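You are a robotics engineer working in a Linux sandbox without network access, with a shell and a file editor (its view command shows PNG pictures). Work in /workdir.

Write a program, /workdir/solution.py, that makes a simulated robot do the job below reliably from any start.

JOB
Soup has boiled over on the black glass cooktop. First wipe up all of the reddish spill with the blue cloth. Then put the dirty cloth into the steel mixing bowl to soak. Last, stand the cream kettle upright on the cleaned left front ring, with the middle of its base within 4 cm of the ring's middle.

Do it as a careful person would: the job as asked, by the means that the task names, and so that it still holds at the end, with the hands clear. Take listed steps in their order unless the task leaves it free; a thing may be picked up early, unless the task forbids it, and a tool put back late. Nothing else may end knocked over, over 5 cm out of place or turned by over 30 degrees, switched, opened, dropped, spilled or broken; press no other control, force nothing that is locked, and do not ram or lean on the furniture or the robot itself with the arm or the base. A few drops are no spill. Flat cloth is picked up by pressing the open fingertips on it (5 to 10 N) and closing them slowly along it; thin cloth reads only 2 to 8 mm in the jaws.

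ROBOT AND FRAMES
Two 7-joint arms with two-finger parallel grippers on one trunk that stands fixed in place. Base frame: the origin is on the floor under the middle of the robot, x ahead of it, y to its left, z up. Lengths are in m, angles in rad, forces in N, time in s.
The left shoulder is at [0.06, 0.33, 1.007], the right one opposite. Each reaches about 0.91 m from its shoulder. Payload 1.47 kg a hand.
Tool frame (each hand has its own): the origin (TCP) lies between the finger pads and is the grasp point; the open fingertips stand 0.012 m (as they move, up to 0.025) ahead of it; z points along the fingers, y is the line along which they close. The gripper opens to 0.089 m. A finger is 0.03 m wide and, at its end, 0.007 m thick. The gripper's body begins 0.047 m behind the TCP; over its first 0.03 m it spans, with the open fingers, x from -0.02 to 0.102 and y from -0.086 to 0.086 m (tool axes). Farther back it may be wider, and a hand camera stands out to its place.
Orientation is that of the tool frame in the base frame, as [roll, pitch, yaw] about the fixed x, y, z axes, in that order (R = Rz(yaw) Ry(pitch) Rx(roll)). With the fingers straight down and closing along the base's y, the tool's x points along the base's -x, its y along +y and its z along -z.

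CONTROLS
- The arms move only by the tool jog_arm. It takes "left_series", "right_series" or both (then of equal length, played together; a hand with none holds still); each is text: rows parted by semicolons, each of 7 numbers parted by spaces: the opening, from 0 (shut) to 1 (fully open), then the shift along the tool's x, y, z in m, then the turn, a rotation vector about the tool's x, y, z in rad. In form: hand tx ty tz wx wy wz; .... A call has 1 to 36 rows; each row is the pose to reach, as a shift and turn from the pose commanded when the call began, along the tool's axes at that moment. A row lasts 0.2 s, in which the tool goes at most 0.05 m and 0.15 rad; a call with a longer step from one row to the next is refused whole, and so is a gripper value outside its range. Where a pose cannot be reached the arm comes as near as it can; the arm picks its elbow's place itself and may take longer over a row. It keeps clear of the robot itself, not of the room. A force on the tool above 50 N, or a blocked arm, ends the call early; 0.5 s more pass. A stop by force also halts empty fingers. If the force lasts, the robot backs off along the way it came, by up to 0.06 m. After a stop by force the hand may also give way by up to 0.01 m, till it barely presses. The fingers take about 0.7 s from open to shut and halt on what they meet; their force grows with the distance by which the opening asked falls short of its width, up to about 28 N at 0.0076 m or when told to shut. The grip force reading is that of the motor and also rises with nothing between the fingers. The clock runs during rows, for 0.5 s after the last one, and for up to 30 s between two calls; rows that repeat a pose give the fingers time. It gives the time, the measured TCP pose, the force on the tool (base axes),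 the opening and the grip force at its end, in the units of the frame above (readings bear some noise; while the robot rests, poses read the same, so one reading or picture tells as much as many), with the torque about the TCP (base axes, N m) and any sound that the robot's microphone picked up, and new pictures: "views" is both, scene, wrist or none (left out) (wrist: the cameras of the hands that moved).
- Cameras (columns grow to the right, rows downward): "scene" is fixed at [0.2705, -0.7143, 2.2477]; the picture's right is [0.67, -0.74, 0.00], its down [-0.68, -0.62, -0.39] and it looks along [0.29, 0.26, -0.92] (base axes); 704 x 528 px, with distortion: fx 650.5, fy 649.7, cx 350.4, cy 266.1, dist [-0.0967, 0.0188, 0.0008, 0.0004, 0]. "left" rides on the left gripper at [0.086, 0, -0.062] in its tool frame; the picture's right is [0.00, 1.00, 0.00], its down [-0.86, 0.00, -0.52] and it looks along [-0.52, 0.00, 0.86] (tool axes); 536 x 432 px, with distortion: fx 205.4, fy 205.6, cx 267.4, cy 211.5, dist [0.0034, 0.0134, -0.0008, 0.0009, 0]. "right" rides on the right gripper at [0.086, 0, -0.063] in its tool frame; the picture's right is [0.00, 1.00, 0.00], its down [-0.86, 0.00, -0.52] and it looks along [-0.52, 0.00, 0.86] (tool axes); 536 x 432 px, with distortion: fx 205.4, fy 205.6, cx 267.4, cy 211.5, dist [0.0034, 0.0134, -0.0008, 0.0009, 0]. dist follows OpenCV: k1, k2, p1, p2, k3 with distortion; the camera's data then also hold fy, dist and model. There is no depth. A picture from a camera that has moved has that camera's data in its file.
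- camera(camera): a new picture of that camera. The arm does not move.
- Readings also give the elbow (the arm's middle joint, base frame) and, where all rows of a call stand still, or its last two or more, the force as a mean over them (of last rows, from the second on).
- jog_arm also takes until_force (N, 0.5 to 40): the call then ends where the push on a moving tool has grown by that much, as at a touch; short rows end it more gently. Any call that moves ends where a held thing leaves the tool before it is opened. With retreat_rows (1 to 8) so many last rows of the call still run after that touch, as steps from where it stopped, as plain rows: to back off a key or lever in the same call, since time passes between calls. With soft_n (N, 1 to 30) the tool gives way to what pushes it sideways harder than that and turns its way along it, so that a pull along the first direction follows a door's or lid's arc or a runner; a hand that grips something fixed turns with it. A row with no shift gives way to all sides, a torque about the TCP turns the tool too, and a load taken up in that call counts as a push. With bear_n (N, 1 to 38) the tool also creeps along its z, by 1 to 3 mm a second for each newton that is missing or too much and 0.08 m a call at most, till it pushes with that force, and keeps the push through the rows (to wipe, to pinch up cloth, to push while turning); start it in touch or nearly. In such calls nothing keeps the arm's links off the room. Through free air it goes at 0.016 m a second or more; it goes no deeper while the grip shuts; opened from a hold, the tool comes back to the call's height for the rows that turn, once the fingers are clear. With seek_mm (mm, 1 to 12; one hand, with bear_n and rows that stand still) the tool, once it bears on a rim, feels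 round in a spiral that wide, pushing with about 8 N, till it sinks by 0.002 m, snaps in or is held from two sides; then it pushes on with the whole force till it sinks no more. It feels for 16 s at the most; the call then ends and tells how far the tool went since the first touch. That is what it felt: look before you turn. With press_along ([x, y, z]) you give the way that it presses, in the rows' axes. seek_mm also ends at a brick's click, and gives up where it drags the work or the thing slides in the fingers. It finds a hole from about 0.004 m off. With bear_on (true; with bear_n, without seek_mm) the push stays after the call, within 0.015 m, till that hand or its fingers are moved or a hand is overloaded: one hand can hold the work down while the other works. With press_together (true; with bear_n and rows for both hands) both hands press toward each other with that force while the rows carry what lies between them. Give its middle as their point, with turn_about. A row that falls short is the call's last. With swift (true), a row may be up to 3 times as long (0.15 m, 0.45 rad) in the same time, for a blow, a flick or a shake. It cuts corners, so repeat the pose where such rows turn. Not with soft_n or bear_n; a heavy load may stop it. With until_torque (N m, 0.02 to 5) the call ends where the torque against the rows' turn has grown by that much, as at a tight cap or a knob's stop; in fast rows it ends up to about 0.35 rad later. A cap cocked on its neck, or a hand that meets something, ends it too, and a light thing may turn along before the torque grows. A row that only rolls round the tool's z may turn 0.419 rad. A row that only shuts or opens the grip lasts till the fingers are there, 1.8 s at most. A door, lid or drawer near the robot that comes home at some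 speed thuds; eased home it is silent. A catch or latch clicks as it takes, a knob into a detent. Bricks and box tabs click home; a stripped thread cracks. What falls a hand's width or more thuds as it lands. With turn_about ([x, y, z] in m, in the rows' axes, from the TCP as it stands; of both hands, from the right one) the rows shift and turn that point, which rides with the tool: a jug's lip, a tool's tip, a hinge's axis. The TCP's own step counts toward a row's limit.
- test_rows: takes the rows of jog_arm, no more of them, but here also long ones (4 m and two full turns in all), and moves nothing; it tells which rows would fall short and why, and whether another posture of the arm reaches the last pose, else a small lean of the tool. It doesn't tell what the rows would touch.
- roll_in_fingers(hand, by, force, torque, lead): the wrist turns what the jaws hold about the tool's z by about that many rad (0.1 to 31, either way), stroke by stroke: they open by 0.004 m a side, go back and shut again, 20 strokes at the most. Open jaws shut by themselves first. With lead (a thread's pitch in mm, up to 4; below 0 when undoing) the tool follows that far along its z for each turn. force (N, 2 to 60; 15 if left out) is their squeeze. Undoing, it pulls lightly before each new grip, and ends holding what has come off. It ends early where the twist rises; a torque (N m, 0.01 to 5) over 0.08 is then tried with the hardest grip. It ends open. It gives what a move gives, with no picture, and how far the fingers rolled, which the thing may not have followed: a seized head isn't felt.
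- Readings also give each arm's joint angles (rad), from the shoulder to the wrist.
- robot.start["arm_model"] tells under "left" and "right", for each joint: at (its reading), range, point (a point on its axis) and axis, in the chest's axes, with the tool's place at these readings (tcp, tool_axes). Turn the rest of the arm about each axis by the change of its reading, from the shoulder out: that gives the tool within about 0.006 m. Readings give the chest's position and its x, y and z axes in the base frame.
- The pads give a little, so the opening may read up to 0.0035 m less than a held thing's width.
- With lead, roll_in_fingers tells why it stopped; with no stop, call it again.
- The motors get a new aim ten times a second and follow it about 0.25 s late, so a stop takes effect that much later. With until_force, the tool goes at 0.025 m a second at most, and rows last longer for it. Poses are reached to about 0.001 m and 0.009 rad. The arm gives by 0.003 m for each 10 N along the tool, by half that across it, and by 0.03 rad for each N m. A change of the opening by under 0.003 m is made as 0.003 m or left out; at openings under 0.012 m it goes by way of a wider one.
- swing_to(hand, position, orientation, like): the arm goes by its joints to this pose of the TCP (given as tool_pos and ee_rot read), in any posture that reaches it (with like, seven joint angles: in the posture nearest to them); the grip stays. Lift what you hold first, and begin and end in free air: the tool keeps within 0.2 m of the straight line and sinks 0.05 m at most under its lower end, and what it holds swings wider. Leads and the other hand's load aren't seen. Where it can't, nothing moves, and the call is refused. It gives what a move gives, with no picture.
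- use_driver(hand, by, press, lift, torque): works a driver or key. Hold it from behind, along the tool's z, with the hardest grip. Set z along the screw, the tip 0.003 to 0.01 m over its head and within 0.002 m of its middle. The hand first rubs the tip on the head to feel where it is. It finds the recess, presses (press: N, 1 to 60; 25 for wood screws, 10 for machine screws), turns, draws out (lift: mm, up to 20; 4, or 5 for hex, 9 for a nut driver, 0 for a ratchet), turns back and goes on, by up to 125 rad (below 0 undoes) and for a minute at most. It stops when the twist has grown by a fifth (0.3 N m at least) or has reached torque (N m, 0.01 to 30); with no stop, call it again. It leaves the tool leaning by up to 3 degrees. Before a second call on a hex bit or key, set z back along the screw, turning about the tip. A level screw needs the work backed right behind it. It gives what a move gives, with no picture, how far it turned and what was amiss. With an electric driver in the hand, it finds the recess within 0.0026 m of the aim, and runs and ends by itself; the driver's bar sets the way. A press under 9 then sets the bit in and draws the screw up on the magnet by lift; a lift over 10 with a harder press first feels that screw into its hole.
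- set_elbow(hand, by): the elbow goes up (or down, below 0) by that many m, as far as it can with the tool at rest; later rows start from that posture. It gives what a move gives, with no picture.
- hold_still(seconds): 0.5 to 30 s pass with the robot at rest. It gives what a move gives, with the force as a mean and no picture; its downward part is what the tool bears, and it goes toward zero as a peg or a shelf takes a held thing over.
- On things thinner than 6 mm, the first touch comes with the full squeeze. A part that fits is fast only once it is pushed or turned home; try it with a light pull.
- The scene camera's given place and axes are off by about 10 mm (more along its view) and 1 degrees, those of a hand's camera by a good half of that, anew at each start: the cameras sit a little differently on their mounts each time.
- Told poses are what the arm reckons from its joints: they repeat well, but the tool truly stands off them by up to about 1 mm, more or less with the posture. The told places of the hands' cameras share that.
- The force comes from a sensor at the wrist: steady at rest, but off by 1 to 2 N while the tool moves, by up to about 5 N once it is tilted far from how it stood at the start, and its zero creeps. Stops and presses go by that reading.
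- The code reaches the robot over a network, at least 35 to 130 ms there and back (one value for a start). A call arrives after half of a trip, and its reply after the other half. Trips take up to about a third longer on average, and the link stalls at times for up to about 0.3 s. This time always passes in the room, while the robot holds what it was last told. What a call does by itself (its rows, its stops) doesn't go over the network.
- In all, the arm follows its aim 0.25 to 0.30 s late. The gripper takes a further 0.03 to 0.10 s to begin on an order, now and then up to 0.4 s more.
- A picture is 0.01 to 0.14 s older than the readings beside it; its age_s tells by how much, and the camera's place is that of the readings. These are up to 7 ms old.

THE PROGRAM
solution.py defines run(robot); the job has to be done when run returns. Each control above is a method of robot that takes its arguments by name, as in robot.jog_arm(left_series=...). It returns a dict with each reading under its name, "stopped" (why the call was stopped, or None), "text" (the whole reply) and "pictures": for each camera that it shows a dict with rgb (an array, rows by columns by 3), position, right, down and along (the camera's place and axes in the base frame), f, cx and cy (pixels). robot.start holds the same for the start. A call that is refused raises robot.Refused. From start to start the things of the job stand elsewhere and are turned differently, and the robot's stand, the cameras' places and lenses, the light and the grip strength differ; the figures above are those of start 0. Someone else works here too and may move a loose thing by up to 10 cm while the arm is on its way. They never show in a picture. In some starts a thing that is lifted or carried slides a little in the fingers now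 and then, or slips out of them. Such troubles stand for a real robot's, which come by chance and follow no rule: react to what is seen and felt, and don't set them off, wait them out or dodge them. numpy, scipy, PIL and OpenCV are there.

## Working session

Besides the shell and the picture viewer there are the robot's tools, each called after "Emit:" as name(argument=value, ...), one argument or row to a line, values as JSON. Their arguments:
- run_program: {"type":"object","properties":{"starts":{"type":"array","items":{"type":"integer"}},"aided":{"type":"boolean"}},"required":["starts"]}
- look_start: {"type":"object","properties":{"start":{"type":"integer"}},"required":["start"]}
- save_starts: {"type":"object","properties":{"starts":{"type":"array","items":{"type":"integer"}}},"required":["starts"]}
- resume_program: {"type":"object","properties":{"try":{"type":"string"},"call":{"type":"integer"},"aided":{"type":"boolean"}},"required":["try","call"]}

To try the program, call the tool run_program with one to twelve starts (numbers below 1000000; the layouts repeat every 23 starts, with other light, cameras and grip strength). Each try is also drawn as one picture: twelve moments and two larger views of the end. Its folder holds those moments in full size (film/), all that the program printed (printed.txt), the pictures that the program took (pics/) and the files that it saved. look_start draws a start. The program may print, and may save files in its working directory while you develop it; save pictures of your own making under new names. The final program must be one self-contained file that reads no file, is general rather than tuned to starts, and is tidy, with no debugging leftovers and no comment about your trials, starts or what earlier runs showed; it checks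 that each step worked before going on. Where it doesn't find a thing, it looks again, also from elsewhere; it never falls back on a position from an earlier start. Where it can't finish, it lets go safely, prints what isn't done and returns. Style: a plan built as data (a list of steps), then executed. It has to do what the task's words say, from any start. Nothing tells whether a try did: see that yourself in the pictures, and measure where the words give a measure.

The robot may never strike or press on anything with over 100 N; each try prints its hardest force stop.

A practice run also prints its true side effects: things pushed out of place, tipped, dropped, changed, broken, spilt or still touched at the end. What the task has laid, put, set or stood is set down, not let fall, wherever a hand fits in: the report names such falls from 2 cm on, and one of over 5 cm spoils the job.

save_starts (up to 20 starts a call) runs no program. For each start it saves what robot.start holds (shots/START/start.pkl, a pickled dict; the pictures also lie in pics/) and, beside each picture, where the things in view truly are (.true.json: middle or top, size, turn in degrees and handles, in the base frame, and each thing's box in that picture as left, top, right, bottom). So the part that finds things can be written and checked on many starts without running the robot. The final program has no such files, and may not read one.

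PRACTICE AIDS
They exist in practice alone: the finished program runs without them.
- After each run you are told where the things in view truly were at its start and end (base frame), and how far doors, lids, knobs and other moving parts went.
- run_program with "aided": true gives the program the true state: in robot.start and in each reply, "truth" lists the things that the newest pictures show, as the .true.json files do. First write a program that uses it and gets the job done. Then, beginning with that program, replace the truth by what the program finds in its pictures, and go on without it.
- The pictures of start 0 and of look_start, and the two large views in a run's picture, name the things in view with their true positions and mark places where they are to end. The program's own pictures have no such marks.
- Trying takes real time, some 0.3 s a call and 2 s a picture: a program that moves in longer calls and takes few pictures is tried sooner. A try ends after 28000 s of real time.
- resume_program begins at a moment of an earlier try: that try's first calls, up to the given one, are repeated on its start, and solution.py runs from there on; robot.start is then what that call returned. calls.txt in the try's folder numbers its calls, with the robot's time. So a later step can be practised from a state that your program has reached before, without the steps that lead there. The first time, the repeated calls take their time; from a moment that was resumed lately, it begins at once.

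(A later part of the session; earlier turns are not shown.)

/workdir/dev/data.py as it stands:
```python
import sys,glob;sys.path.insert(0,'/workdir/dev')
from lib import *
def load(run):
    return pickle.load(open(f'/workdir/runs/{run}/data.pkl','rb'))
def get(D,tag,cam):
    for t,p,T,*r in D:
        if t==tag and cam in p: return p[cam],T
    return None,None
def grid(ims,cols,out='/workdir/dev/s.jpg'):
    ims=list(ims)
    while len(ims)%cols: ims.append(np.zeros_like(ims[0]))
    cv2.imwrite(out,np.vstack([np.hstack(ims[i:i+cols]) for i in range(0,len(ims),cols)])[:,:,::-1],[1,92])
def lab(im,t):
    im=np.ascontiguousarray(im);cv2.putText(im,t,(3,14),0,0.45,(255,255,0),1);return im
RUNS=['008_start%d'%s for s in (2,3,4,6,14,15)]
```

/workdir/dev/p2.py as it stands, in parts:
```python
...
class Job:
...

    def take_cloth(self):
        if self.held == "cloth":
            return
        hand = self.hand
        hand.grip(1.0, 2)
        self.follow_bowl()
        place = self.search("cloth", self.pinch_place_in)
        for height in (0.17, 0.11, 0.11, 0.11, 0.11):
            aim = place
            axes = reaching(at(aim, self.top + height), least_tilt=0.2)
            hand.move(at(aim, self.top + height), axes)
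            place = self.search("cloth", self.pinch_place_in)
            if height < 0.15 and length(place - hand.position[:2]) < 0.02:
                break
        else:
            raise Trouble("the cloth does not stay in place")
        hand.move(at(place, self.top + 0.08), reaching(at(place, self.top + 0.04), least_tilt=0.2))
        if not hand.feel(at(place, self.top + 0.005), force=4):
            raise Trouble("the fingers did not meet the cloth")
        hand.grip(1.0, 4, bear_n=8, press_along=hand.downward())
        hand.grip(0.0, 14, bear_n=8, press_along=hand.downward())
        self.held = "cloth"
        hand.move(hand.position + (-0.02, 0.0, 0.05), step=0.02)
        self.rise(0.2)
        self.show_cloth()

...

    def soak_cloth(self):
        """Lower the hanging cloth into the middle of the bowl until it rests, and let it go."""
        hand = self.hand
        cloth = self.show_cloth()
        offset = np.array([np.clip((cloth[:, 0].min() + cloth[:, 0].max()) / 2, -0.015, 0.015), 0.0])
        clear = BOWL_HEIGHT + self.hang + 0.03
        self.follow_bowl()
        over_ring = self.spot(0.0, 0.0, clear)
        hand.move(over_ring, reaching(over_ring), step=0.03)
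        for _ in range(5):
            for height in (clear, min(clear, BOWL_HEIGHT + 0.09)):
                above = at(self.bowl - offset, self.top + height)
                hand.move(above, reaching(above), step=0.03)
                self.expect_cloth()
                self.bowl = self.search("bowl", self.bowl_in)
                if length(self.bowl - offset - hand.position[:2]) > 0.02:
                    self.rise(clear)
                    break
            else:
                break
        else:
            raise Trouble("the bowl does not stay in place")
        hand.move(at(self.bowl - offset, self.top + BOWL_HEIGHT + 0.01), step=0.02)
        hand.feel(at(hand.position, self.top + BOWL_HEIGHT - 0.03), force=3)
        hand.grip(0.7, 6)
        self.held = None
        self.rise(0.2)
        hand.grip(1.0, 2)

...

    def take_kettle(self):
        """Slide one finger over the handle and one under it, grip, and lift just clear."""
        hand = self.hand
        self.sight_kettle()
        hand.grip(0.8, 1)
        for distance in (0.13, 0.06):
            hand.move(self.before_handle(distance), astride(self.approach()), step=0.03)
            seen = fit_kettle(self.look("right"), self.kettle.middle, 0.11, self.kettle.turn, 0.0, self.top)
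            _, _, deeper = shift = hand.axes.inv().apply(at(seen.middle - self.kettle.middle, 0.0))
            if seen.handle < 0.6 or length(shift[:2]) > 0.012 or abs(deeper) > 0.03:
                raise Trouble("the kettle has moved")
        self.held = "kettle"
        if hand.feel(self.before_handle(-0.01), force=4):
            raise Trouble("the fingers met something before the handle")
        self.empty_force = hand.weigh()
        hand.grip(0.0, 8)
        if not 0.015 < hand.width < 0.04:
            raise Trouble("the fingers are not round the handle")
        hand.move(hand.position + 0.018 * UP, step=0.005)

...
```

Emit:
run_program(
  starts=[126,127,128,129,130,131],
  aided=true,
)

```text
start 126: the program ran to its end; ended at 264 s after 122 calls; force stops 0; side effects: none; picture: runs/015_start126/film.png
truly, at the start (base frame, m): blue microfiber cloth middle [0.752, -0.169, 0.921], its own corners [[0.687, -0.343, 0.918], [0.7, -0.342, 0.925], [0.656, -0.023, 0.924], [0.654, -0.022, 0.918]], 52% lying open; steel mixing bowl middle [0.504, -0.534, 0.965], turned -88.0 degrees; stovetop kettle middle [0.76, -0.508, 1.05], turned -90.0 degrees; left front ring top [0.536, -0.161, 0.915], turned -90.0 degrees
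truly, at the end (base frame, m): blue microfiber cloth middle [0.517, -0.529, 0.959], its own corners [[0.488, -0.552, 0.922], [0.494, -0.556, 0.925], [0.434, -0.498, 0.999], [0.461, -0.544, 0.928]], 17% lying open; steel mixing bowl middle [0.504, -0.534, 0.965], turned -88.0 degrees; stovetop kettle middle [0.539, -0.18, 1.05], turned -85.0 degrees; left front ring top [0.536, -0.161, 0.915], turned -90.0 degrees; kettle lid middle [0.538, -0.162, 1.062], turned -85.0 degrees; kettle whistle cap middle [0.548, -0.285, 1.045], turned to -0.0 degrees (shut 0.0, open 70.0); power boost button middle [0.924, 0.01, 1.082], slid to -0.0 (shut 0.0, open 0.003); left front knob middle [0.928, -0.019, 1.127], turned to 0.0 degrees (shut 0.0, open 300.0); white scrub sponge middle [0.582, 0.45, 0.914]; cooktop spray bottle middle [0.874, 0.346, 1.022], turned -84.0 degrees; left rear knob middle [0.927, -0.094, 1.127], turned to 0.0 degrees (shut 0.0, open 300.0)
truly, parts that move: power boost button slides from 0 (shut) to 3 (open) mm: -0 at the start, -0 to -0 on the way, -0 at the end; left front knob turns from 0 (shut) to 300 (open) degrees: 0 at the start, 0 to 0 on the way, 0 at the end; cooktop spray trigger turns from 0 (shut) to 24 (open) degrees: -0 at the start, -0 to -0 on the way, -0 at the end; left rear knob turns from 0 (shut) to 300 (open) degrees: 0 at the start, 0 to 0 on the way, 0 at the end; oven heat knob turns from 0 (shut) to 300 (open) degrees: 0 at the start, 0 to 0 on the way, 0 at the end; panel lock key slides from 0 (shut) to 2 (open) mm: -0 at the start, -0 to -0 on the way, -0 at the end; clear key slides from 0 (shut) to 2 (open) mm: -0 at the start, -0 to -0 on the way, -0 at the end; bake key slides from 0 (shut) to 2 (open) mm: -0 at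 the start, -0 to -0 on the way, -0 at the end
FAULT aside /workdir/runs/015_start126
DROPPED at [ 0.65  -0.275  1.152]
Could not wipe up the spill: the cloth is not in the fingers
The job is done.

start 127: the program ran to its end; ended at 404 s after 163 calls; force stops 0; side effects: none; picture: runs/015_start127/film.png
truly, at the start (base frame, m): blue microfiber cloth middle [0.752, -0.169, 0.921], its own corners [[0.687, -0.343, 0.918], [0.7, -0.342, 0.925], [0.656, -0.023, 0.924], [0.654, -0.022, 0.918]], 52% lying open; steel mixing bowl middle [0.471, -0.477, 0.965], turned -85.0 degrees; stovetop kettle middle [0.76, -0.508, 1.05], turned -90.0 degrees; left front ring top [0.536, -0.161, 0.915], turned -90.0 degrees
truly, at the end (base frame, m): blue microfiber cloth middle [0.701, -0.161, 0.94], its own corners [[0.621, -0.171, 0.92], [0.634, -0.172, 0.918], [0.603, -0.163, 0.92], [0.616, -0.167, 0.92]], 17% lying open; steel mixing bowl middle [0.471, -0.477, 0.965], turned -85.0 degrees; stovetop kettle middle [0.76, -0.508, 1.05], turned -90.0 degrees; left front ring top [0.536, -0.161, 0.915], turned -90.0 degrees; oven heat knob middle [0.927, -0.169, 1.127], turned to 0.0 degrees (shut 0.0, open 300.0); left rear knob middle [0.927, -0.094, 1.127], turned to 0.0 degrees (shut 0.0, open 300.0); panel lock key middle [0.932, -0.245, 1.108], slid to -0.0 (shut 0.0, open 0.002); bake key middle [0.94, -0.245, 1.145], slid to -0.0 (shut 0.0, open 0.002); clear key middle [0.932, -0.277, 1.108], slid to -0.0 (shut 0.0, open 0.002); oven light key middle [0.94, -0.277, 1.145], slid to -0.0 (shut 0.0, open 0.002); left front knob middle [0.928, -0.019, 1.127], turned to 0.0 degrees (shut 0.0, open 300.0); power boost button middle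 [0.924, 0.01, 1.082], slid to -0.0 (shut 0.0, open 0.003); minus ten seconds key middle [0.932, -0.39, 1.11], slid to -0.0 (shut 0.0, open 0.002); kettle lid middle [0.76, -0.49, 1.062], turned -90.0 degrees; plus one minute key middle [0.94, -0.39, 1.147], slid to -0.0 (shut 0.0, open 0.002); timer start key middle [0.932, -0.428, 1.11], slid to -0.0 (shut 0.0, open 0.002)
truly, parts that move: power boost button slides from 0 (shut) to 3 (open) mm: -0 at the start, -0 to -0 on the way, -0 at the end; left front knob turns from 0 (shut) to 300 (open) degrees: 0 at the start, 0 to 0 on the way, 0 at the end; left rear knob turns from 0 (shut) to 300 (open) degrees: 0 at the start, 0 to 0 on the way, 0 at the end; oven heat knob turns from 0 (shut) to 300 (open) degrees: 0 at the start, 0 to 0 on the way, 0 at the end; panel lock key slides from 0 (shut) to 2 (open) mm: -0 at the start, -0 to -0 on the way, -0 at the end; clear key slides from 0 (shut) to 2 (open) mm: -0 at the start, -0 to -0 on the way, -0 at the end; bake key slides from 0 (shut) to 2 (open) mm: -0 at the start, -0 to -0 on the way, -0 at the end; oven light key slides from 0 (shut) to 2 (open) mm: -0 at the start, -0 to -0 on the way, -0 at the end
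FAULT spill /workdir/runs/015_start127
DROPPED at [ 0.596 -0.161  1.147]
Could not wipe up the spill: the cloth is not in the fingers
Could not wipe up the spill: the ring is hidden
Could not wipe up the spill: the ring is hidden
Could not wipe up the spill: the ring is hidden
Could not wipe up the spill: the ring is hidden
Could not wipe up the spill: the ring is hidden
Could not wipe up the spill: the ring is hidden
Could not wipe up the spill: the ring is hidden
Could not wipe up the spill: the ring is hidden
Could not wipe up the spill: the ring is hidden
Could not wipe up the spill: the ring is hidden
Could not wipe up the spill: the ring is hidden
Could not wipe up the spill: the ring is hidden
Not done: pick up the cloth; wipe up the spill; put the cloth into the bowl; pick up the kettle; stand the kettle on the ring.

start 128: the program ran to its end; ended at 295 s after 137 calls; force stops 0; side effects: none; picture: runs/015_start128/film.png
truly, at the start (base frame, m): blue microfiber cloth middle [0.752, -0.119, 0.921], its own corners [[0.687, -0.293, 0.918], [0.7, -0.292, 0.925], [0.656, 0.027, 0.924], [0.654, 0.028, 0.918]], 52% lying open; steel mixing bowl middle [0.505, -0.464, 0.965], turned 103.0 degrees; stovetop kettle middle [0.76, -0.458, 1.05], turned -90.0 degrees; left front ring top [0.536, -0.111, 0.915], turned -90.0 degrees
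truly, at the end (base frame, m): blue microfiber cloth middle [0.511, -0.458, 0.954], its own corners [[0.478, -0.432, 0.939], [0.424, -0.503, 0.975], [0.451, -0.482, 0.933], [0.52, -0.473, 0.921]], 20% lying open; steel mixing bowl middle [0.505, -0.464, 0.965], turned 103.0 degrees; stovetop kettle middle [0.535, -0.131, 1.05], turned -90.0 degrees; left front ring top [0.536, -0.111, 0.915], turned -90.0 degrees; kettle lid middle [0.534, -0.113, 1.062], turned -90.0 degrees; kettle whistle cap middle [0.535, -0.237, 1.045], turned to -0.0 degrees (shut 0.0, open 70.0); power boost button middle [0.924, 0.06, 1.082], slid to -0.0 (shut 0.0, open 0.003); left front knob middle [0.928, 0.031, 1.127], turned to 0.0 degrees (shut 0.0, open 300.0); left rear knob middle [0.927, -0.044, 1.127], turned to 0.0 degrees (shut 0.0, open 300.0); white scrub sponge middle [0.582, 0.5, 0.914]; cooktop spray trigger middle [0.87, 0.437, 1.111], turned to -0.0 degrees (shut 0.0, open 24.0); cooktop spray bottle middle [0.874, 0.396, 1.022], turned -84.0 degrees
truly, parts that move: power boost button slides from 0 (shut) to 3 (open) mm: -0 at the start, -0 to -0 on the way, -0 at the end; left front knob turns from 0 (shut) to 300 (open) degrees: 0 at the start, 0 to 0 on the way, 0 at the end; left rear knob turns from 0 (shut) to 300 (open) degrees: 0 at the start, 0 to 0 on the way, 0 at the end; cooktop spray trigger turns from 0 (shut) to 24 (open) degrees: -0 at the start, -0 to -0 on the way, -0 at the end; oven heat knob turns from 0 (shut) to 300 (open) degrees: 0 at the start, 0 to 0 on the way, 0 at the end; panel lock key slides from 0 (shut) to 2 (open) mm: -0 at the start, -0 to -0 on the way, -0 at the end; clear key slides from 0 (shut) to 2 (open) mm: -0 at the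 start, -0 to -0 on the way, -0 at the end; bake key slides from 0 (shut) to 2 (open) mm: -0 at the start, -0 to -0 on the way, -0 at the end
FAULT rim /workdir/runs/015_start128
DROPPED at [ 0.514 -0.356  1.235]
Could not put the cloth into the bowl: the cloth is not in the fingers
The job is done.

start 129: the program ran to its end; ended at 231 s after 102 calls; force stops 0; side effects: none; picture: runs/015_start129/film.png
truly, at the start (base frame, m): blue microfiber cloth middle [0.752, -0.069, 0.921], its own corners [[0.687, -0.243, 0.918], [0.7, -0.242, 0.925], [0.656, 0.077, 0.924], [0.654, 0.078, 0.918]], 52% lying open; steel mixing bowl middle [0.481, -0.342, 0.965], turned -173.0 degrees; stovetop kettle middle [0.76, -0.408, 1.05], turned -90.0 degrees; left front ring top [0.536, -0.061, 0.915], turned -90.0 degrees
truly, at the end (base frame, m): blue microfiber cloth middle [0.473, -0.356, 0.958], its own corners [[0.445, -0.364, 0.921], [0.451, -0.38, 0.924], [0.396, -0.332, 0.967], [0.407, -0.358, 0.952]], 14% lying open; steel mixing bowl middle [0.481, -0.342, 0.965], turned -173.0 degrees; stovetop kettle middle [0.537, -0.078, 1.05], turned -92.0 degrees; left front ring top [0.536, -0.061, 0.915], turned -90.0 degrees; kettle lid middle [0.537, -0.06, 1.062], turned -92.0 degrees; kettle whistle cap middle [0.533, -0.184, 1.045], turned to -0.0 degrees (shut 0.0, open 70.0); power boost button middle [0.924, 0.11, 1.082], slid to -0.0 (shut 0.0, open 0.003); left front knob middle [0.928, 0.081, 1.127], turned to 0.0 degrees (shut 0.0, open 300.0); white scrub sponge middle [0.582, 0.55, 0.914]; cooktop spray bottle middle [0.874, 0.446, 1.022], turned -84.0 degrees; left rear knob middle [0.927, 0.006, 1.127], turned to 0.0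 degrees (shut 0.0, open 300.0)
truly, parts that move: power boost button slides from 0 (shut) to 3 (open) mm: -0 at the start, -0 to -0 on the way, -0 at the end; left front knob turns from 0 (shut) to 300 (open) degrees: 0 at the start, 0 to 0 on the way, 0 at the end; left rear knob turns from 0 (shut) to 300 (open) degrees: 0 at the start, 0 to 0 on the way, 0 at the end; oven heat knob turns from 0 (shut) to 300 (open) degrees: 0 at the start, 0 to 0 on the way, 0 at the end; panel lock key slides from 0 (shut) to 2 (open) mm: -0 at the start, -0 to -0 on the way, -0 at the end; clear key slides from 0 (shut) to 2 (open) mm: -0 at the start, -0 to -0 on the way, -0 at the end; bake key slides from 0 (shut) to 2 (open) mm: -0 at the start, -0 to -0 on the way, -0 at the end; oven light key slides from 0 (shut) to 2 (open) mm: -0 at the start, -0 to -0 on the way, -0 at the end
FAULT offy /workdir/runs/015_start129
The job is done.

start 130: the program ran to its end; ended at 270 s after 123 calls; force stops 0; side effects: none; picture: runs/015_start130/film.png
truly, at the start (base frame, m): blue microfiber cloth middle [0.802, -0.119, 0.921], its own corners [[0.737, -0.293, 0.918], [0.75, -0.292, 0.925], [0.706, 0.027, 0.924], [0.704, 0.028, 0.918]], 52% lying open; steel mixing bowl middle [0.545, -0.538, 0.965], turned 106.0 degrees; stovetop kettle middle [0.81, -0.458, 1.05], turned -90.0 degrees; left front ring top [0.586, -0.111, 0.915], turned -90.0 degrees
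truly, at the end (base frame, m): blue microfiber cloth middle [0.542, -0.528, 0.955], its own corners [[0.464, -0.54, 0.958], [0.471, -0.533, 0.959], [0.47, -0.513, 0.955], [0.482, -0.55, 0.941]], 15% lying open; steel mixing bowl middle [0.545, -0.538, 0.965], turned 106.0 degrees; stovetop kettle middle [0.59, -0.13, 1.05], turned -83.0 degrees; left front ring top [0.586, -0.111, 0.915], turned -90.0 degrees; kettle lid middle [0.587, -0.112, 1.062], turned -83.0 degrees; kettle whistle cap middle [0.602, -0.234, 1.045], turned to -0.0 degrees (shut 0.0, open 70.0); power boost button middle [0.974, 0.06, 1.082], slid to -0.0 (shut 0.0, open 0.003); left front knob middle [0.978, 0.031, 1.127], turned to 0.0 degrees (shut 0.0, open 300.0); white scrub sponge middle [0.632, 0.5, 0.914]; cooktop spray bottle middle [0.924, 0.396, 1.022], turned -84.0 degrees; left rear knob middle [0.977, -0.044, 1.127], turned to 0.0 degrees (shut 0.0, open 300.0)
truly, parts that move: power boost button slides from 0 (shut) to 3 (open) mm: -0 at the start, -0 to -0 on the way, -0 at the end; left front knob turns from 0 (shut) to 300 (open) degrees: 0 at the start, 0 to 0 on the way, 0 at the end; cooktop spray trigger turns from 0 (shut) to 24 (open) degrees: -0 at the start, -0 to -0 on the way, -0 at the end; left rear knob turns from 0 (shut) to 300 (open) degrees: 0 at the start, 0 to 0 on the way, 0 at the end; oven heat knob turns from 0 (shut) to 300 (open) degrees: 0 at the start, 0 to 0 on the way, 0 at the end; panel lock key slides from 0 (shut) to 2 (open) mm: -0 at the start, -0 to -0 on the way, -0 at the end; clear key slides from 0 (shut) to 2 (open) mm: -0 at the start, -0 to -0 on the way, -0 at the end; bake key slides from 0 (shut) to 2 (open) mm: -0 at the start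, -0 to -0 on the way, -0 at the end
FAULT kdrop /workdir/runs/015_start130
Could not stand the kettle on the ring: the kettle has slipped
The job is done.

start 131: the program ran to its end; ended at 217 s after 101 calls; force stops 0; side effects: none; picture: runs/015_start131/film.png
truly, at the start (base frame, m): blue microfiber cloth middle [0.802, -0.119, 0.921], its own corners [[0.737, -0.293, 0.918], [0.75, -0.292, 0.925], [0.706, 0.027, 0.924], [0.704, 0.028, 0.918]], 52% lying open; steel mixing bowl middle [0.57, -0.48, 0.965], turned 98.0 degrees; stovetop kettle middle [0.81, -0.458, 1.05], turned -90.0 degrees; left front ring top [0.586, -0.111, 0.915], turned -90.0 degrees
truly, at the end (base frame, m): blue microfiber cloth middle [0.561, -0.485, 0.955], its own corners [[0.545, -0.518, 0.922], [0.56, -0.56, 0.957], [0.512, -0.532, 0.954], [0.529, -0.544, 0.952]], 17% lying open; steel mixing bowl middle [0.57, -0.48, 0.965], turned 98.0 degrees; stovetop kettle middle [0.585, -0.133, 1.05], turned -92.0 degrees; left front ring top [0.586, -0.111, 0.915], turned -90.0 degrees; kettle lid middle [0.585, -0.115, 1.062], turned -92.0 degrees; kettle whistle cap middle [0.581, -0.238, 1.045], turned to -0.0 degrees (shut 0.0, open 70.0); power boost button middle [0.974, 0.06, 1.082], slid to -0.0 (shut 0.0, open 0.003); left front knob middle [0.978, 0.031, 1.127], turned to 0.0 degrees (shut 0.0, open 300.0); left rear knob middle [0.977, -0.044, 1.127], turned to 0.0 degrees (shut 0.0, open 300.0)
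truly, parts that move: power boost button slides from 0 (shut) to 3 (open) mm: -0 at the start, -0 to -0 on the way, -0 at the end; left front knob turns from 0 (shut) to 300 (open) degrees: 0 at the start, 0 to 0 on the way, 0 at the end; left rear knob turns from 0 (shut) to 300 (open) degrees: 0 at the start, 0 to 0 on the way, 0 at the end; oven heat knob turns from 0 (shut) to 300 (open) degrees: 0 at the start, 0 to 0 on the way, 0 at the end; panel lock key slides from 0 (shut) to 2 (open) mm: -0 at the start, -0 to -0 on the way, -0 at the end; clear key slides from 0 (shut) to 2 (open) mm: -0 at the start, -0 to -0 on the way, -0 at the end; bake key slides from 0 (shut) to 2 (open) mm: -0 at the start, -0 to -0 on the way, -0 at the end; oven light key slides from 0 (shut) to 2 (open) mm: -0 at the start, -0 to -0 on the way, -0 at the end
FAULT ky /workdir/runs/015_start131
The job is done.
```

```bash
cd /workdir; cat > dev/pk.py <<'E'
import sys,glob;sys.path.insert(0,'dev')
from data import *
ims=[]
for a in sys.argv[2:]:
    d,idx=a.split(':');P=pickle.load(open(glob.glob(f'runs/{d}*')[-1]+'/pics.pkl','rb'))[0]
    for i in idx.split(','):
        w,c,p,T=P[int(i)];ims.append(lab(cv2.resize(p['rgb'],(400,322)),f'{d[-3:]} {i} {w[-28:]}'))
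grid(ims,int(sys.argv[1]))
E
sh_() { sed 's/take_kettle/tk/;s/take_cloth/tc/;s/soak_cloth/soak/;s/stopped in row.*/STOP/;s/ el \[.*\]//;s/array//g' | cut -c1-125; }; sed -n '/DROPPED/,/hidden/p' runs/015_start127/log.txt | grep "pic\|find_\|feel\|grip" | sh_; echo; sed -n '/DROPPED/,/cloth_soaks$/p' runs/015_start128/log.txt | grep -v best_c | sh_;  for f in runs/015*/log.txt; do echo -n "$(basename $(dirname $f)) "; grep find_smears $f | sed 's/ *find_smears (\?//;s/,.*//;s/ 0.0s//' | cut -c1-5 | tr '\n' ' '; echo; done
```

```text
32 pic 11 scene wipe>g>wipe_once>follow_bowl
36 t70.2 tc>grip [ 0.598 -0.085  1.117] f [ 0.1 -0.2  0. ] w 0.0888 
37 pic 12 scene tc>follow_bowl
38 pic 13 right tc>search
      find_cloth (([ 0.565, -0.164]), 236)
40 pic 14 right tc>search
      find_cloth (([ 0.57, -0.16]), 232)
42 pic 15 right tc>search
      find_cloth (([ 0.566, -0.161]), 245)
44 t78.6 tc>feel [ 0.569 -0.161  0.944] f [ 0.  -0.2  2.4] w 0.0888 STOP
45 t80.1 tc>grip [ 0.569 -0.161  0.942] f [ 0.2 -1.   5.9] w 0.0891 
46 t85.2 tc>grip [ 0.569 -0.161  0.953] f [ 0.4 -1.1  7.4] w 0.0281 
51 pic 16 left tc>g>show_cloth
      find_hanging_cloth (([ 0.516, -0.162,  1.098]), ([ 0.651, -0.162,  1.122]))
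52 pic 17 scene wipe>g>wipe_once>follow_bowl
55 t99.5 wipe>g>wipe_once>feel [ 0.598 -0.085  0.956] f [ 0.  -0.3  1.9] w 0.0277 STOP
60 pic 18 right wipe>g>inspect

PRINT DROPPED at [ 0.514 -0.356  1.235]
69 pic 21 scene soak>follow_bowl
70 t160.9 soak>move [ 0.537 -0.113  1.24 ] f [-0.1  0.2  0.1] w 0.0 
71 t165.5 soak>move [ 0.517 -0.466  1.239] f [-0.4  0.4 -0.2] w 0.0 
PRINT Could not put the cloth into the bowl: the cloth is not in the fingers
72 t167.1 tc>grip [ 0.517 -0.466  1.239] f [-0.4  0.6 -0.2] w 0.0889 
73 pic 22 scene tc>follow_bowl
74 pic 23 right tc>search
      find_cloth (([ 0.512, -0.291]), 111)
75 t170.1 tc>move [ 0.513 -0.264  1.085] f [0.2 0.4 0. ] w 0.0889 
76 pic 24 right tc>search
      find_cloth (([ 0.504, -0.317]), 192)
77 t171.5 tc>move [ 0.504 -0.265  1.025] f [0.  0.5 0.1] w 0.0889 
78 pic 25 right tc>search
      find_cloth (([ 0.497, -0.335]), 234)
79 t172.8 tc>move [ 0.495 -0.265  0.995] f [-0.1  0.2  0. ] w 0.0889 
80 t175.2 tc>feel [ 0.496 -0.265  0.965] f [0.4 0.3 2.7] w 0.0892 STOP
81 t176.6 tc>grip [ 0.496 -0.265  0.961] f [ 0.1 -0.7  5.2] w 0.0897 
82 t199.5 tc>grip [ 0.497 -0.264  0.954] f [-0.1  2.1  7.8] w 0.0299 
   TRUTH blue microfiber cloth [ 0.508 -0.314  0.934] -> [ 0.507 -0.276  0.935] None None
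83 t201.3 tc>move [ 0.476 -0.264  0.998] f [ 0.2  0.2 -0.5] w 0.0296 
84 t203.7 tc>rise>move [ 0.476 -0.265  1.115] f [-0.2  0.1 -0.6] w 0.0296 
85 t205.1 tc>g>show_cloth>rise>move [ 0.476 -0.265  1.149] f [-0.2  0.1 -0.4] w 0.0296 
86 t208.1 tc>g>show_cloth>move [ 0.596 -0.112  1.149] f [-0.2  0.  -0.6] w 0.0296 
87 pic 26 left tc>g>show_cloth
      find_hanging_cloth (([ 0.509, -0.112,  0.913]), ([ 0.662, -0.112,  1.126]))
88 t209.6 tc>g>show_cloth>rise>move [ 0.596 -0.113  1.191] f [ 0.2  0.3 -0.6] w 0.0296 
89 t210.5 tc>g>show_cloth>move [ 0.597 -0.112  1.191] f [ 0.2  0.3 -0.4] w 0.0296 
90 pic 27 left tc>g>show_cloth
      find_hanging_cloth (([ 0.534, -0.112,  0.919]), ([ 0.696, -0.112,  1.126]))
91 t212.2 tc>g>show_cloth>rise>move [ 0.597 -0.112  1.227] f [ 0.5  0.4 -0.4] w 0.0296 
92 t213.2 tc>g>show_cloth>move [ 0.596 -0.112  1.227] f [ 0.4  0.4 -0.4] w 0.0296 
93 pic 28 left tc>g>show_cloth
      find_hanging_cloth (([ 0.521, -0.112,  0.901]), ([ 0.68 , -0.112,  1.126]))
94 t214.8 soak>g>show_cloth>rise>move [ 0.596 -0.112  1.282] f [ 0.6  0.5 -0.5] w 0.0296 
95 t215.8 soak>g>show_cloth>move [ 0.597 -0.112  1.281] f [ 0.5  0.2 -0.2] w 0.0296 
96 pic 29 left soak>g>show_cloth
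      find_hanging_cloth (([ 0.537, -0.112,  0.913]), ([ 0.684, -0.112,  1.126]))
97 t216.8 soak>g>show_cloth>rise>move [ 0.596 -0.112  1.296] f [ 0.8  0.1 -0.3] w 0.0296 
98 t217.8 soak>g>show_cloth>move [ 0.596 -0.112  1.295] f [ 0.7  0.3 -0.3] w 0.0296 
99 pic 30 left soak>g>show_cloth
      find_hanging_cloth (([ 0.551, -0.112,  0.909]), ([ 0.695, -0.112,  1.125]))
100 t218.9 soak>g>show_cloth>move [ 0.596 -0.112  1.296] f [ 0.6  0.3 -0.2] w 0.0296 
101 pic 31 left soak>g>show_cloth
      find_hanging_cloth (([ 0.551, -0.112,  0.91 ]), ([ 0.695, -0.112,  1.126]))
102 pic 32 scene soak>follow_bowl
103 t221.4 soak>move [ 0.535 -0.111  1.431] f [ 0.9  0.2 -0.1] w 0.0291 
104 t226.0 soak>move [ 0.488 -0.466  1.432] f [ 0.9  0.3 -0.1] w 0.0291 
105 pic 33 right soak>search
106 t230.5 soak>move [ 0.492 -0.465  1.105] f [-0.2 -0.1 -0.2] w 0.0289 
107 pic 34 right soak>search
108 t232.8 soak>move [ 0.485 -0.47   1.025] f [-0.3  0.1  0.1] w 0.0289 
109 t235.2 soak>feel [ 0.485 -0.469  0.986] f [-0.2  0.  -0.2] w 0.0289 
110 t242.2 soak>grip [ 0.485 -0.469  0.986] f [-0.2  0.1 -0.2] w 0.0619 
111 t244.8 soak>rise>move [ 0.485 -0.47   1.115] f [-0.4  0.1 -0.3] w 0.0619 
112 t246.2 soak>grip [ 0.485 -0.47   1.115] f [-0.5  0.1 -0.3] w 0.0889 
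113 t248.6 cloth_soaks>move [ 0.48  -0.47   1.215] f [0.4 0.3 0.1] w 0.0889 
114 pic 35 right cloth_soaks
015_start126 4.76 89.60 0 0 0 0 
015_start127 
015_start128 13.16 43.0 0 0 0 0 
015_start129 14.72 60.28 0 0 0 0 
015_start130 5.24 92.28 0 0 0 0 
015_start131 14.84 90.08 0 0 0 0 
```

```bash
cd /workdir && cat dev/p1.py
```

```text
"""Wipe the spill off the cooktop, put the cloth to soak and stand the kettle on the cleaned ring.

The right hand does the work. The left hand waits beside the range and lends its camera.
"""
from collections import namedtuple
from contextlib import suppress
from functools import cached_property

import cv2
import numpy as np
from scipy.optimize import least_squares
from scipy.spatial.transform import Rotation

# Sizes of the things, in m; heights count from the glass.
USUAL_RANGE_HEIGHT = 0.915
RING_RADIUS = 0.125
BOWL_RADIUS, BOWL_HEIGHT = 0.11, 0.10
KETTLE_RADIUS = 0.10
KETTLE_PROFILE = ((0.101, 0.002), (0.102, 0.012), (0.1025, 0.03), (0.102, 0.05), (0.0975, 0.07),
                  (0.092, 0.09), (0.078, 0.11), (0.067, 0.125), (0.052, 0.135))
HANDLE_HEIGHT, HANDLE_HALF_LENGTH, HANDLE_DROOP = 0.254, 0.069, 0.0194

# How far each camera may be off its told place (m) and axes (rad).
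MOUNT_ERRORS = {"right": (0.006, 0.01), "left": (0.006, 0.01), "scene": (0.01, 0.017)}
SMEAR_CELL = 0.002

# The right arm: its shoulder, how far the wrist lies behind the TCP, and its easy reach.
SHOULDER, HAND_LENGTH, WRIST_REACH = np.array([0.06, -0.33, 1.007]), 0.247, 0.69
ELBOW_UP = [0.2, -0.3, 0.0, 1.8, 0.0, 1.0, 0.2]

UP = np.array([0.0, 0.0, 1.0])


class Trouble(Exception):
    """A step did not work as planned."""


# ---------------------------------------------------------------- geometry

def at(xy, z):
    """The points over the places xy at the height z."""
    xy = np.asarray(xy, float)[..., :2]
    return np.concatenate([xy, np.full(xy.shape[:-1] + (1,), z)], -1)


def heading(angle):
    """The level unit vectors of these headings."""
    return np.stack([np.cos(angle), np.sin(angle)], -1)


def around(count):
    return heading(np.arange(count) * 2 * np.pi / count)


def length(vectors):
    return np.linalg.norm(vectors, axis=-1)


def unit(vectors):
    return vectors / np.maximum(length(vectors), 1e-9)[..., None]


def square(middle, half, cell):
    """A square grid of places round the middle."""
    steps = np.arange(-round(half / cell), round(half / cell) + 1) * cell
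    return np.asarray(middle)[:2] + np.stack(np.meshgrid(steps, steps, indexing="ij"), -1)


# ---------------------------------------------------------------- seeing

def balanced(rgb):
    """The picture without its colour cast: its light, pale parts come out neutral."""
    rgb = np.asarray(rgb, np.float32)
    sample = rgb[::4, ::4].reshape(-1, 3) + 1
    low, high = sample.min(1), sample.max(1)
    pale = sample[(low > np.percentile(low, 80)) & (high < 250) & (high < 1.5 * low)]
    return rgb / np.median(pale / pale.mean(1, keepdims=True), 0) if len(pale) > 50 else rgb


class View:
    """A picture and its camera, corrected by the error of the camera's mount (shift, turn)."""

    def __init__(self, camera, picture, mounts):
        self.camera, self.picture = camera, picture
        mount = mounts.get(camera, np.zeros(6))
        axes = np.column_stack([picture[name] for name in ("right", "down", "along")])
        self.origin = np.asarray(picture["position"]) + axes @ mount[:3]
        self.axes = axes @ Rotation.from_rotvec(mount[3:]).as_matrix()
        self.focal = np.array([picture["f"], picture.get("fy", picture["f"])])
        self.centre = np.array([picture["cx"], picture["cy"]])
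        self.dist = np.array(picture.get("dist", np.zeros(5)), float)
        unblocked = 1.0 if camera == "scene" else 0.8  # the gripper fills the rest
        self.last_row = unblocked * len(picture["rgb"]) - 1

    @cached_property
    def rgb(self):
        return balanced(self.picture["rgb"])

    def pixels(self, points):
        """Where the points appear; points out of sight get a pixel outside the picture."""
        local = (np.asarray(points) - self.origin) @ self.axes
        x, y = np.moveaxis(local[..., :2] / np.maximum(local[..., 2:], 1e-3), -1, 0)
        k1, k2, p1, p2, k3 = self.dist
        r2 = x * x + y * y
        gain = 1 + r2 * (k1 + r2 * (k2 + r2 * k3))
        bent = np.stack([x * gain + 2 * p1 * x * y + p2 * (r2 + 2 * x * x),
                         y * gain + 2 * p2 * x * y + p1 * (r2 + 2 * y * y)], -1)
        corner = 1.7 * np.sum((self.centre / self.focal) ** 2)
        return np.where((r2 < corner)[..., None], bent * self.focal + self.centre, -10.0)

    def rays(self, pixels):
        flat = ((np.asarray(pixels, float) - self.centre) / self.focal).reshape(-1, 1, 2)
        straight = cv2.undistortPoints(flat, np.eye(3), self.dist)[:, 0]
        return unit(at(straight, 1.0) @ self.axes.T)

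    def places(self, pixels, z):
        """Where the pixels' rays meet the level z."""
        rays = self.rays(pixels)
        return (self.origin + rays * (z - self.origin[2]) / rays[:, 2:])[:, :2]

    def colours(self, points):
        """The colours seen at a two-dimensional array of points; NaN where out of sight."""
        pixels = self.pixels(points).astype(np.float32)
        seen = np.all((pixels >= 0) & (pixels <= [self.rgb.shape[1] - 1, self.last_row]), -1)
        colours = cv2.remap(self.rgb, pixels, None, cv2.INTER_LINEAR)
        return np.where(seen[..., None], colours, np.float32(np.nan))

    def shades(self, points):
        """The logarithm of the brightness at the points, so that contrasts outlast exposure."""
        return np.log(self.colours(points).mean(-1) + 12)


def patches(mask, cell, least_area):
    """The connected parts of a mask from that area on, the largest first."""
    count, labels, stats, _ = cv2.connectedComponentsWithStats(mask.astype(np.uint8))
    areas = stats[:, cv2.CC_STAT_AREA] * cell ** 2
    return [labels == k for k in sorted(range(1, count), key=lambda k: -areas[k])
            if areas[k] >= least_area]


def grown(mask, cells):
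    disc = cv2.getStructuringElement(cv2.MORPH_ELLIPSE, (2 * cells + 1, 2 * cells + 1))
    return cv2.dilate(mask.astype(np.uint8), disc) > 0


def is_blue(colours):
    red, green, blue = np.moveaxis(np.asarray(colours, np.float32), -1, 0)
    return (blue > 1.4 * red + 6) & (blue > 1.2 * green) & (blue > 45)


def best_circle(view, near, reach, z, radii, evidence, cell=0.002):
    """The best middle for a level circle, and its score. Along each spoke, evidence judges
    the shades at the radii."""
    margin = int(np.ceil(max(radii) / cell)) + 1
    grid = square(near, reach + margin * cell, cell)
    shades = view.shades(at(grid, z))
    size = len(grid) - 2 * margin
    score = np.zeros((size, size), np.float32)
    spokes = around(72)
    for spoke in spokes:
        corners = margin + np.rint(np.outer(radii, spoke) / cell).astype(int)
        score += np.nan_to_num(evidence(*[shades[i:i + size, j:j + size] for i, j in corners]))
    score = cv2.GaussianBlur(score / len(spokes), (0, 0), 0.8)
    i, j = np.unravel_index(np.argmax(score), score.shape)
    return grid[i + margin, j + margin], float(score[i, j])


def find_spill(view, near, reach, top):
    """The places covered by the largest reddish puddle that lies on black glass, or None."""
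    cell = 0.003
    grid = square(near, reach, cell)
    colours = view.colours(at(grid, top))
    red, green, blue = np.moveaxis(colours, -1, 0)
    reddish = (red > 1.35 * green + 5) & (red > 1.45 * blue) & (red > 45)
    for patch in patches(reddish, cell, 6e-4):
        border = grown(patch, 10) & ~grown(patch, 3)
        if np.mean(red[border] < 0.5 * np.median(red[patch])) > 0.8:
            return grid[patch]
    return None


def find_ring(view, near, reach, top):
    """The middle of the ring printed on the glass and the pixels of its line, or None."""
    def line(inside, on, outside):
        return np.clip(on - np.maximum(inside, outside) - 0.15, 0, 0.4) / 0.4

    radii = RING_RADIUS + np.arange(-0.01, 0.011, 0.002)
    fits = [best_circle(view, near, reach, top, (r - 0.008, r, r + 0.008), line) for r in radii]
    best = int(np.argmax([score for _, score in fits]))
    middle, score = fits[best]
    if score < 0.12:
        return None
    spokes, across = around(180), radii[best] + np.arange(-0.01, 0.0101, 0.0005)
    light = np.exp(view.shades(at(middle + spokes[:, None] * across[:, None], top)))
    peak, ends = light.max(1), np.maximum(light[:, 0], light[:, -1])
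    clear = peak > 1.6 * ends
    weights = np.maximum(light[clear] - (peak + ends)[clear, None] / 2, 0)
    marks = middle + spokes[clear] * (weights @ across / weights.sum(1))[:, None]
    return (middle, view.pixels(at(marks, top))) if len(marks) >= 20 else None


def calibrate(sightings, middle, top):
    """The mount errors of the cameras, the ring's middle and the height of the glass that make
    all sightings of the ring's line (camera, picture, pixels) agree."""
    guess = np.r_[middle, top, RING_RADIUS, np.zeros(6 * len(MOUNT_ERRORS))]
    spread = np.r_[0.1, 0.1, 0.01, 0.002, np.repeat(list(MOUNT_ERRORS.values()), 3)]

    def mounts(x):
        return dict(zip(MOUNT_ERRORS, x[4:].reshape(-1, 6)))

    def misfit(x):
        errors = [length(View(camera, picture, mounts(x)).places(pixels, x[2]) - x[:2]) - x[3]
                  for camera, picture, pixels in sightings]
        return np.r_[np.concatenate(errors) / 0.002, (x - guess) / spread]

    x = least_squares(misfit, guess, loss="soft_l1", x_scale=spread).x
    return mounts(x), x[:2], float(x[2])


def find_smears(view, middle, top):
    """The places in and round the ring where the glass has a reddish film."""
    grid = square(middle, RING_RADIUS + 0.025, SMEAR_CELL)
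    colours = view.colours(at(grid, top))
    red, green, light = colours[..., 0], colours[..., 1] + 1e-3, colours.mean(-1)
    black = light < 2.2 * np.nanmedian(light) + 10
    glass = ~grown(is_blue(colours) | ~(black | (red > 1.3 * green)), 3)
    if glass.mean() < 0.4:
        raise Trouble("the ring is hidden")
    redness = np.where(glass, red - np.median((red / green)[glass]) * green, 0)
    redness = cv2.GaussianBlur(redness.astype(np.float32), (0, 0), 1.5)
    grain = 1.48 * np.median(np.abs(redness[glass]))
    return grid[(redness > max(2.2, 5.5 * grain)) & (length(grid - middle) < RING_RADIUS + 0.01)]


def find_cloth(view, near, reach, z):
    """The places covered by the blue cloth if it lies at about the level z, or None."""
    cell = 0.003
    grid = square(near, reach, cell)
    blue = is_blue(view.colours(at(grid, z)))
    found = patches(grown(blue, 2), cell, 25e-4)
    return grid[found[0] & blue] if found else None


def find_hanging_cloth(view, grip):
    """The points of the cloth that hangs from the grip, as seen from the side, or None."""
    cell = 0.003
    grid = square((0.0, -0.2), 0.21, cell)
    points = grip + np.insert(grid, 1, 0.0, axis=-1)
    found = patches(is_blue(view.colours(points)), cell, 15e-4)
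    return points[found[0]] if found else None


def find_bowl(view, near, reach, top, least_score):
    """The middle of the steel bowl, or None."""
    def rim(deep, wall, lip, edge, outside, beyond):
        step = np.clip(np.abs(edge - outside) - 0.1, 0, 0.5) / 0.5
        wide = np.clip(np.minimum(wall, lip) - np.minimum(outside, beyond), 0, 0.3) / 0.3
        return step * (0.3 + 0.7 * wide) * (deep < white - 0.4)

    white = np.log(np.percentile(view.rgb.mean(-1), 95) + 12)
    radii = BOWL_RADIUS + np.array([-0.035, -0.016, -0.008, -0.004, 0.004, 0.01])
    middle, score = best_circle(view, near, reach, top + BOWL_HEIGHT, radii, rim)
    return middle if score > least_score else None


def spot_kettle(view, near, reach, top):
    """Roughly where the kettle's cream body stands out from the black glass, or None."""
    def body(core, inside, outside):
        return np.clip(np.minimum(core, inside) - outside - 0.4, 0, 0.6) / 0.6

    radii = KETTLE_RADIUS * np.array([0.7, 0.92, 1.15])
    middle, score = best_circle(view, near, reach, top + 0.035, radii, body, cell=0.004)
    return middle if score > 0.4 else None


def body_evidence(view, middles, base):
    """How well the outline of the kettle's body fits the view at each of some nearby middles."""
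    surface = np.concatenate([at(radius * around(40), z) for radius, z in KETTLE_PROFILE])
    local = (at(middles.mean(0), base) + surface - view.origin) @ view.axes
    flat = (local[:, :2] / np.maximum(local[:, 2:], 1e-3)).astype(np.float32)
    outline = surface[cv2.convexHull(flat, returnPoints=False)[:, 0]]
    sight = unit(at(middles.mean(0), base) + outline - view.origin)
    outward = outline - 0.04 * UP
    outward = unit(outward - sight * np.sum(outward * sight, 1, keepdims=True))
    points = at(middles, base)[:, None] + outline
    return sum(np.nan_to_num(np.clip(view.shades(points - gap * outward)
                                     - view.shades(points + gap * outward), 0, 1)).mean(1)
               for gap in (0.002, 0.005, 0.012)) / 3


def handle_evidence(view, middles, turn, base):
    """How well the kettle's black handle, facing the heading turn, fits at each middle."""
    along = np.linspace(-1, 1, 15)
    side = at(heading(turn + np.pi / 2), 0.0)

    def arch(s):
        return np.outer(s * HANDLE_HALF_LENGTH, side) + np.outer(HANDLE_HEIGHT - HANDLE_DROOP * s * s, UP)

    feet = at(middles, base)[:, None]
    line = arch(0.9 * along)
    across = unit(np.cross(feet.mean(0) + line - view.origin, side))
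    across *= (0.0126 - 0.0022 * along ** 2)[:, None]
    core = view.shades(feet + line)
    edges = [view.shades(feet + line + 1.35 * way * across)
             - np.maximum(core, view.shades(feet + line + 0.65 * way * across)) for way in (-1, 1)]
    ends = view.shades(feet + arch(np.array([-1.08, 1.08]))) - view.shades(feet + arch(np.array([-0.93, 0.93])))
    return (0.7 * np.nan_to_num(np.clip(np.concatenate(edges, 1), 0, 1)).mean(1)
            + 0.3 * np.nan_to_num(np.clip(ends, 0, 0.7) / 0.7).mean(1))


Kettle = namedtuple("Kettle", "middle turn body handle", defaults=(0.0, 0.0, 0.0))


def fit_kettle(view, near, reach, turn, swing, base):
    """The kettle's middle and the heading that its handle faces, with the evidence for them."""
    for cell, turn_step in ((0.006, 0.12), (0.002, 0.05), (0.001, 0.03)):
        middles = square(near, reach, cell).reshape(-1, 2)
        turns = turn + np.arange(-round(swing / turn_step), round(swing / turn_step) + 1) * turn_step
        body = body_evidence(view, middles, base)
        handle = np.array([handle_evidence(view, middles, t, base) for t in turns])
        i, j = np.unravel_index(np.argmax(2 * body + handle), handle.shape)
        near, turn, reach, swing = middles[j], turns[i], 3 * cell, min(swing, 2 * turn_step)
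    return Kettle(near, float(turn), float(body[j]), float(handle[i, j]))
```

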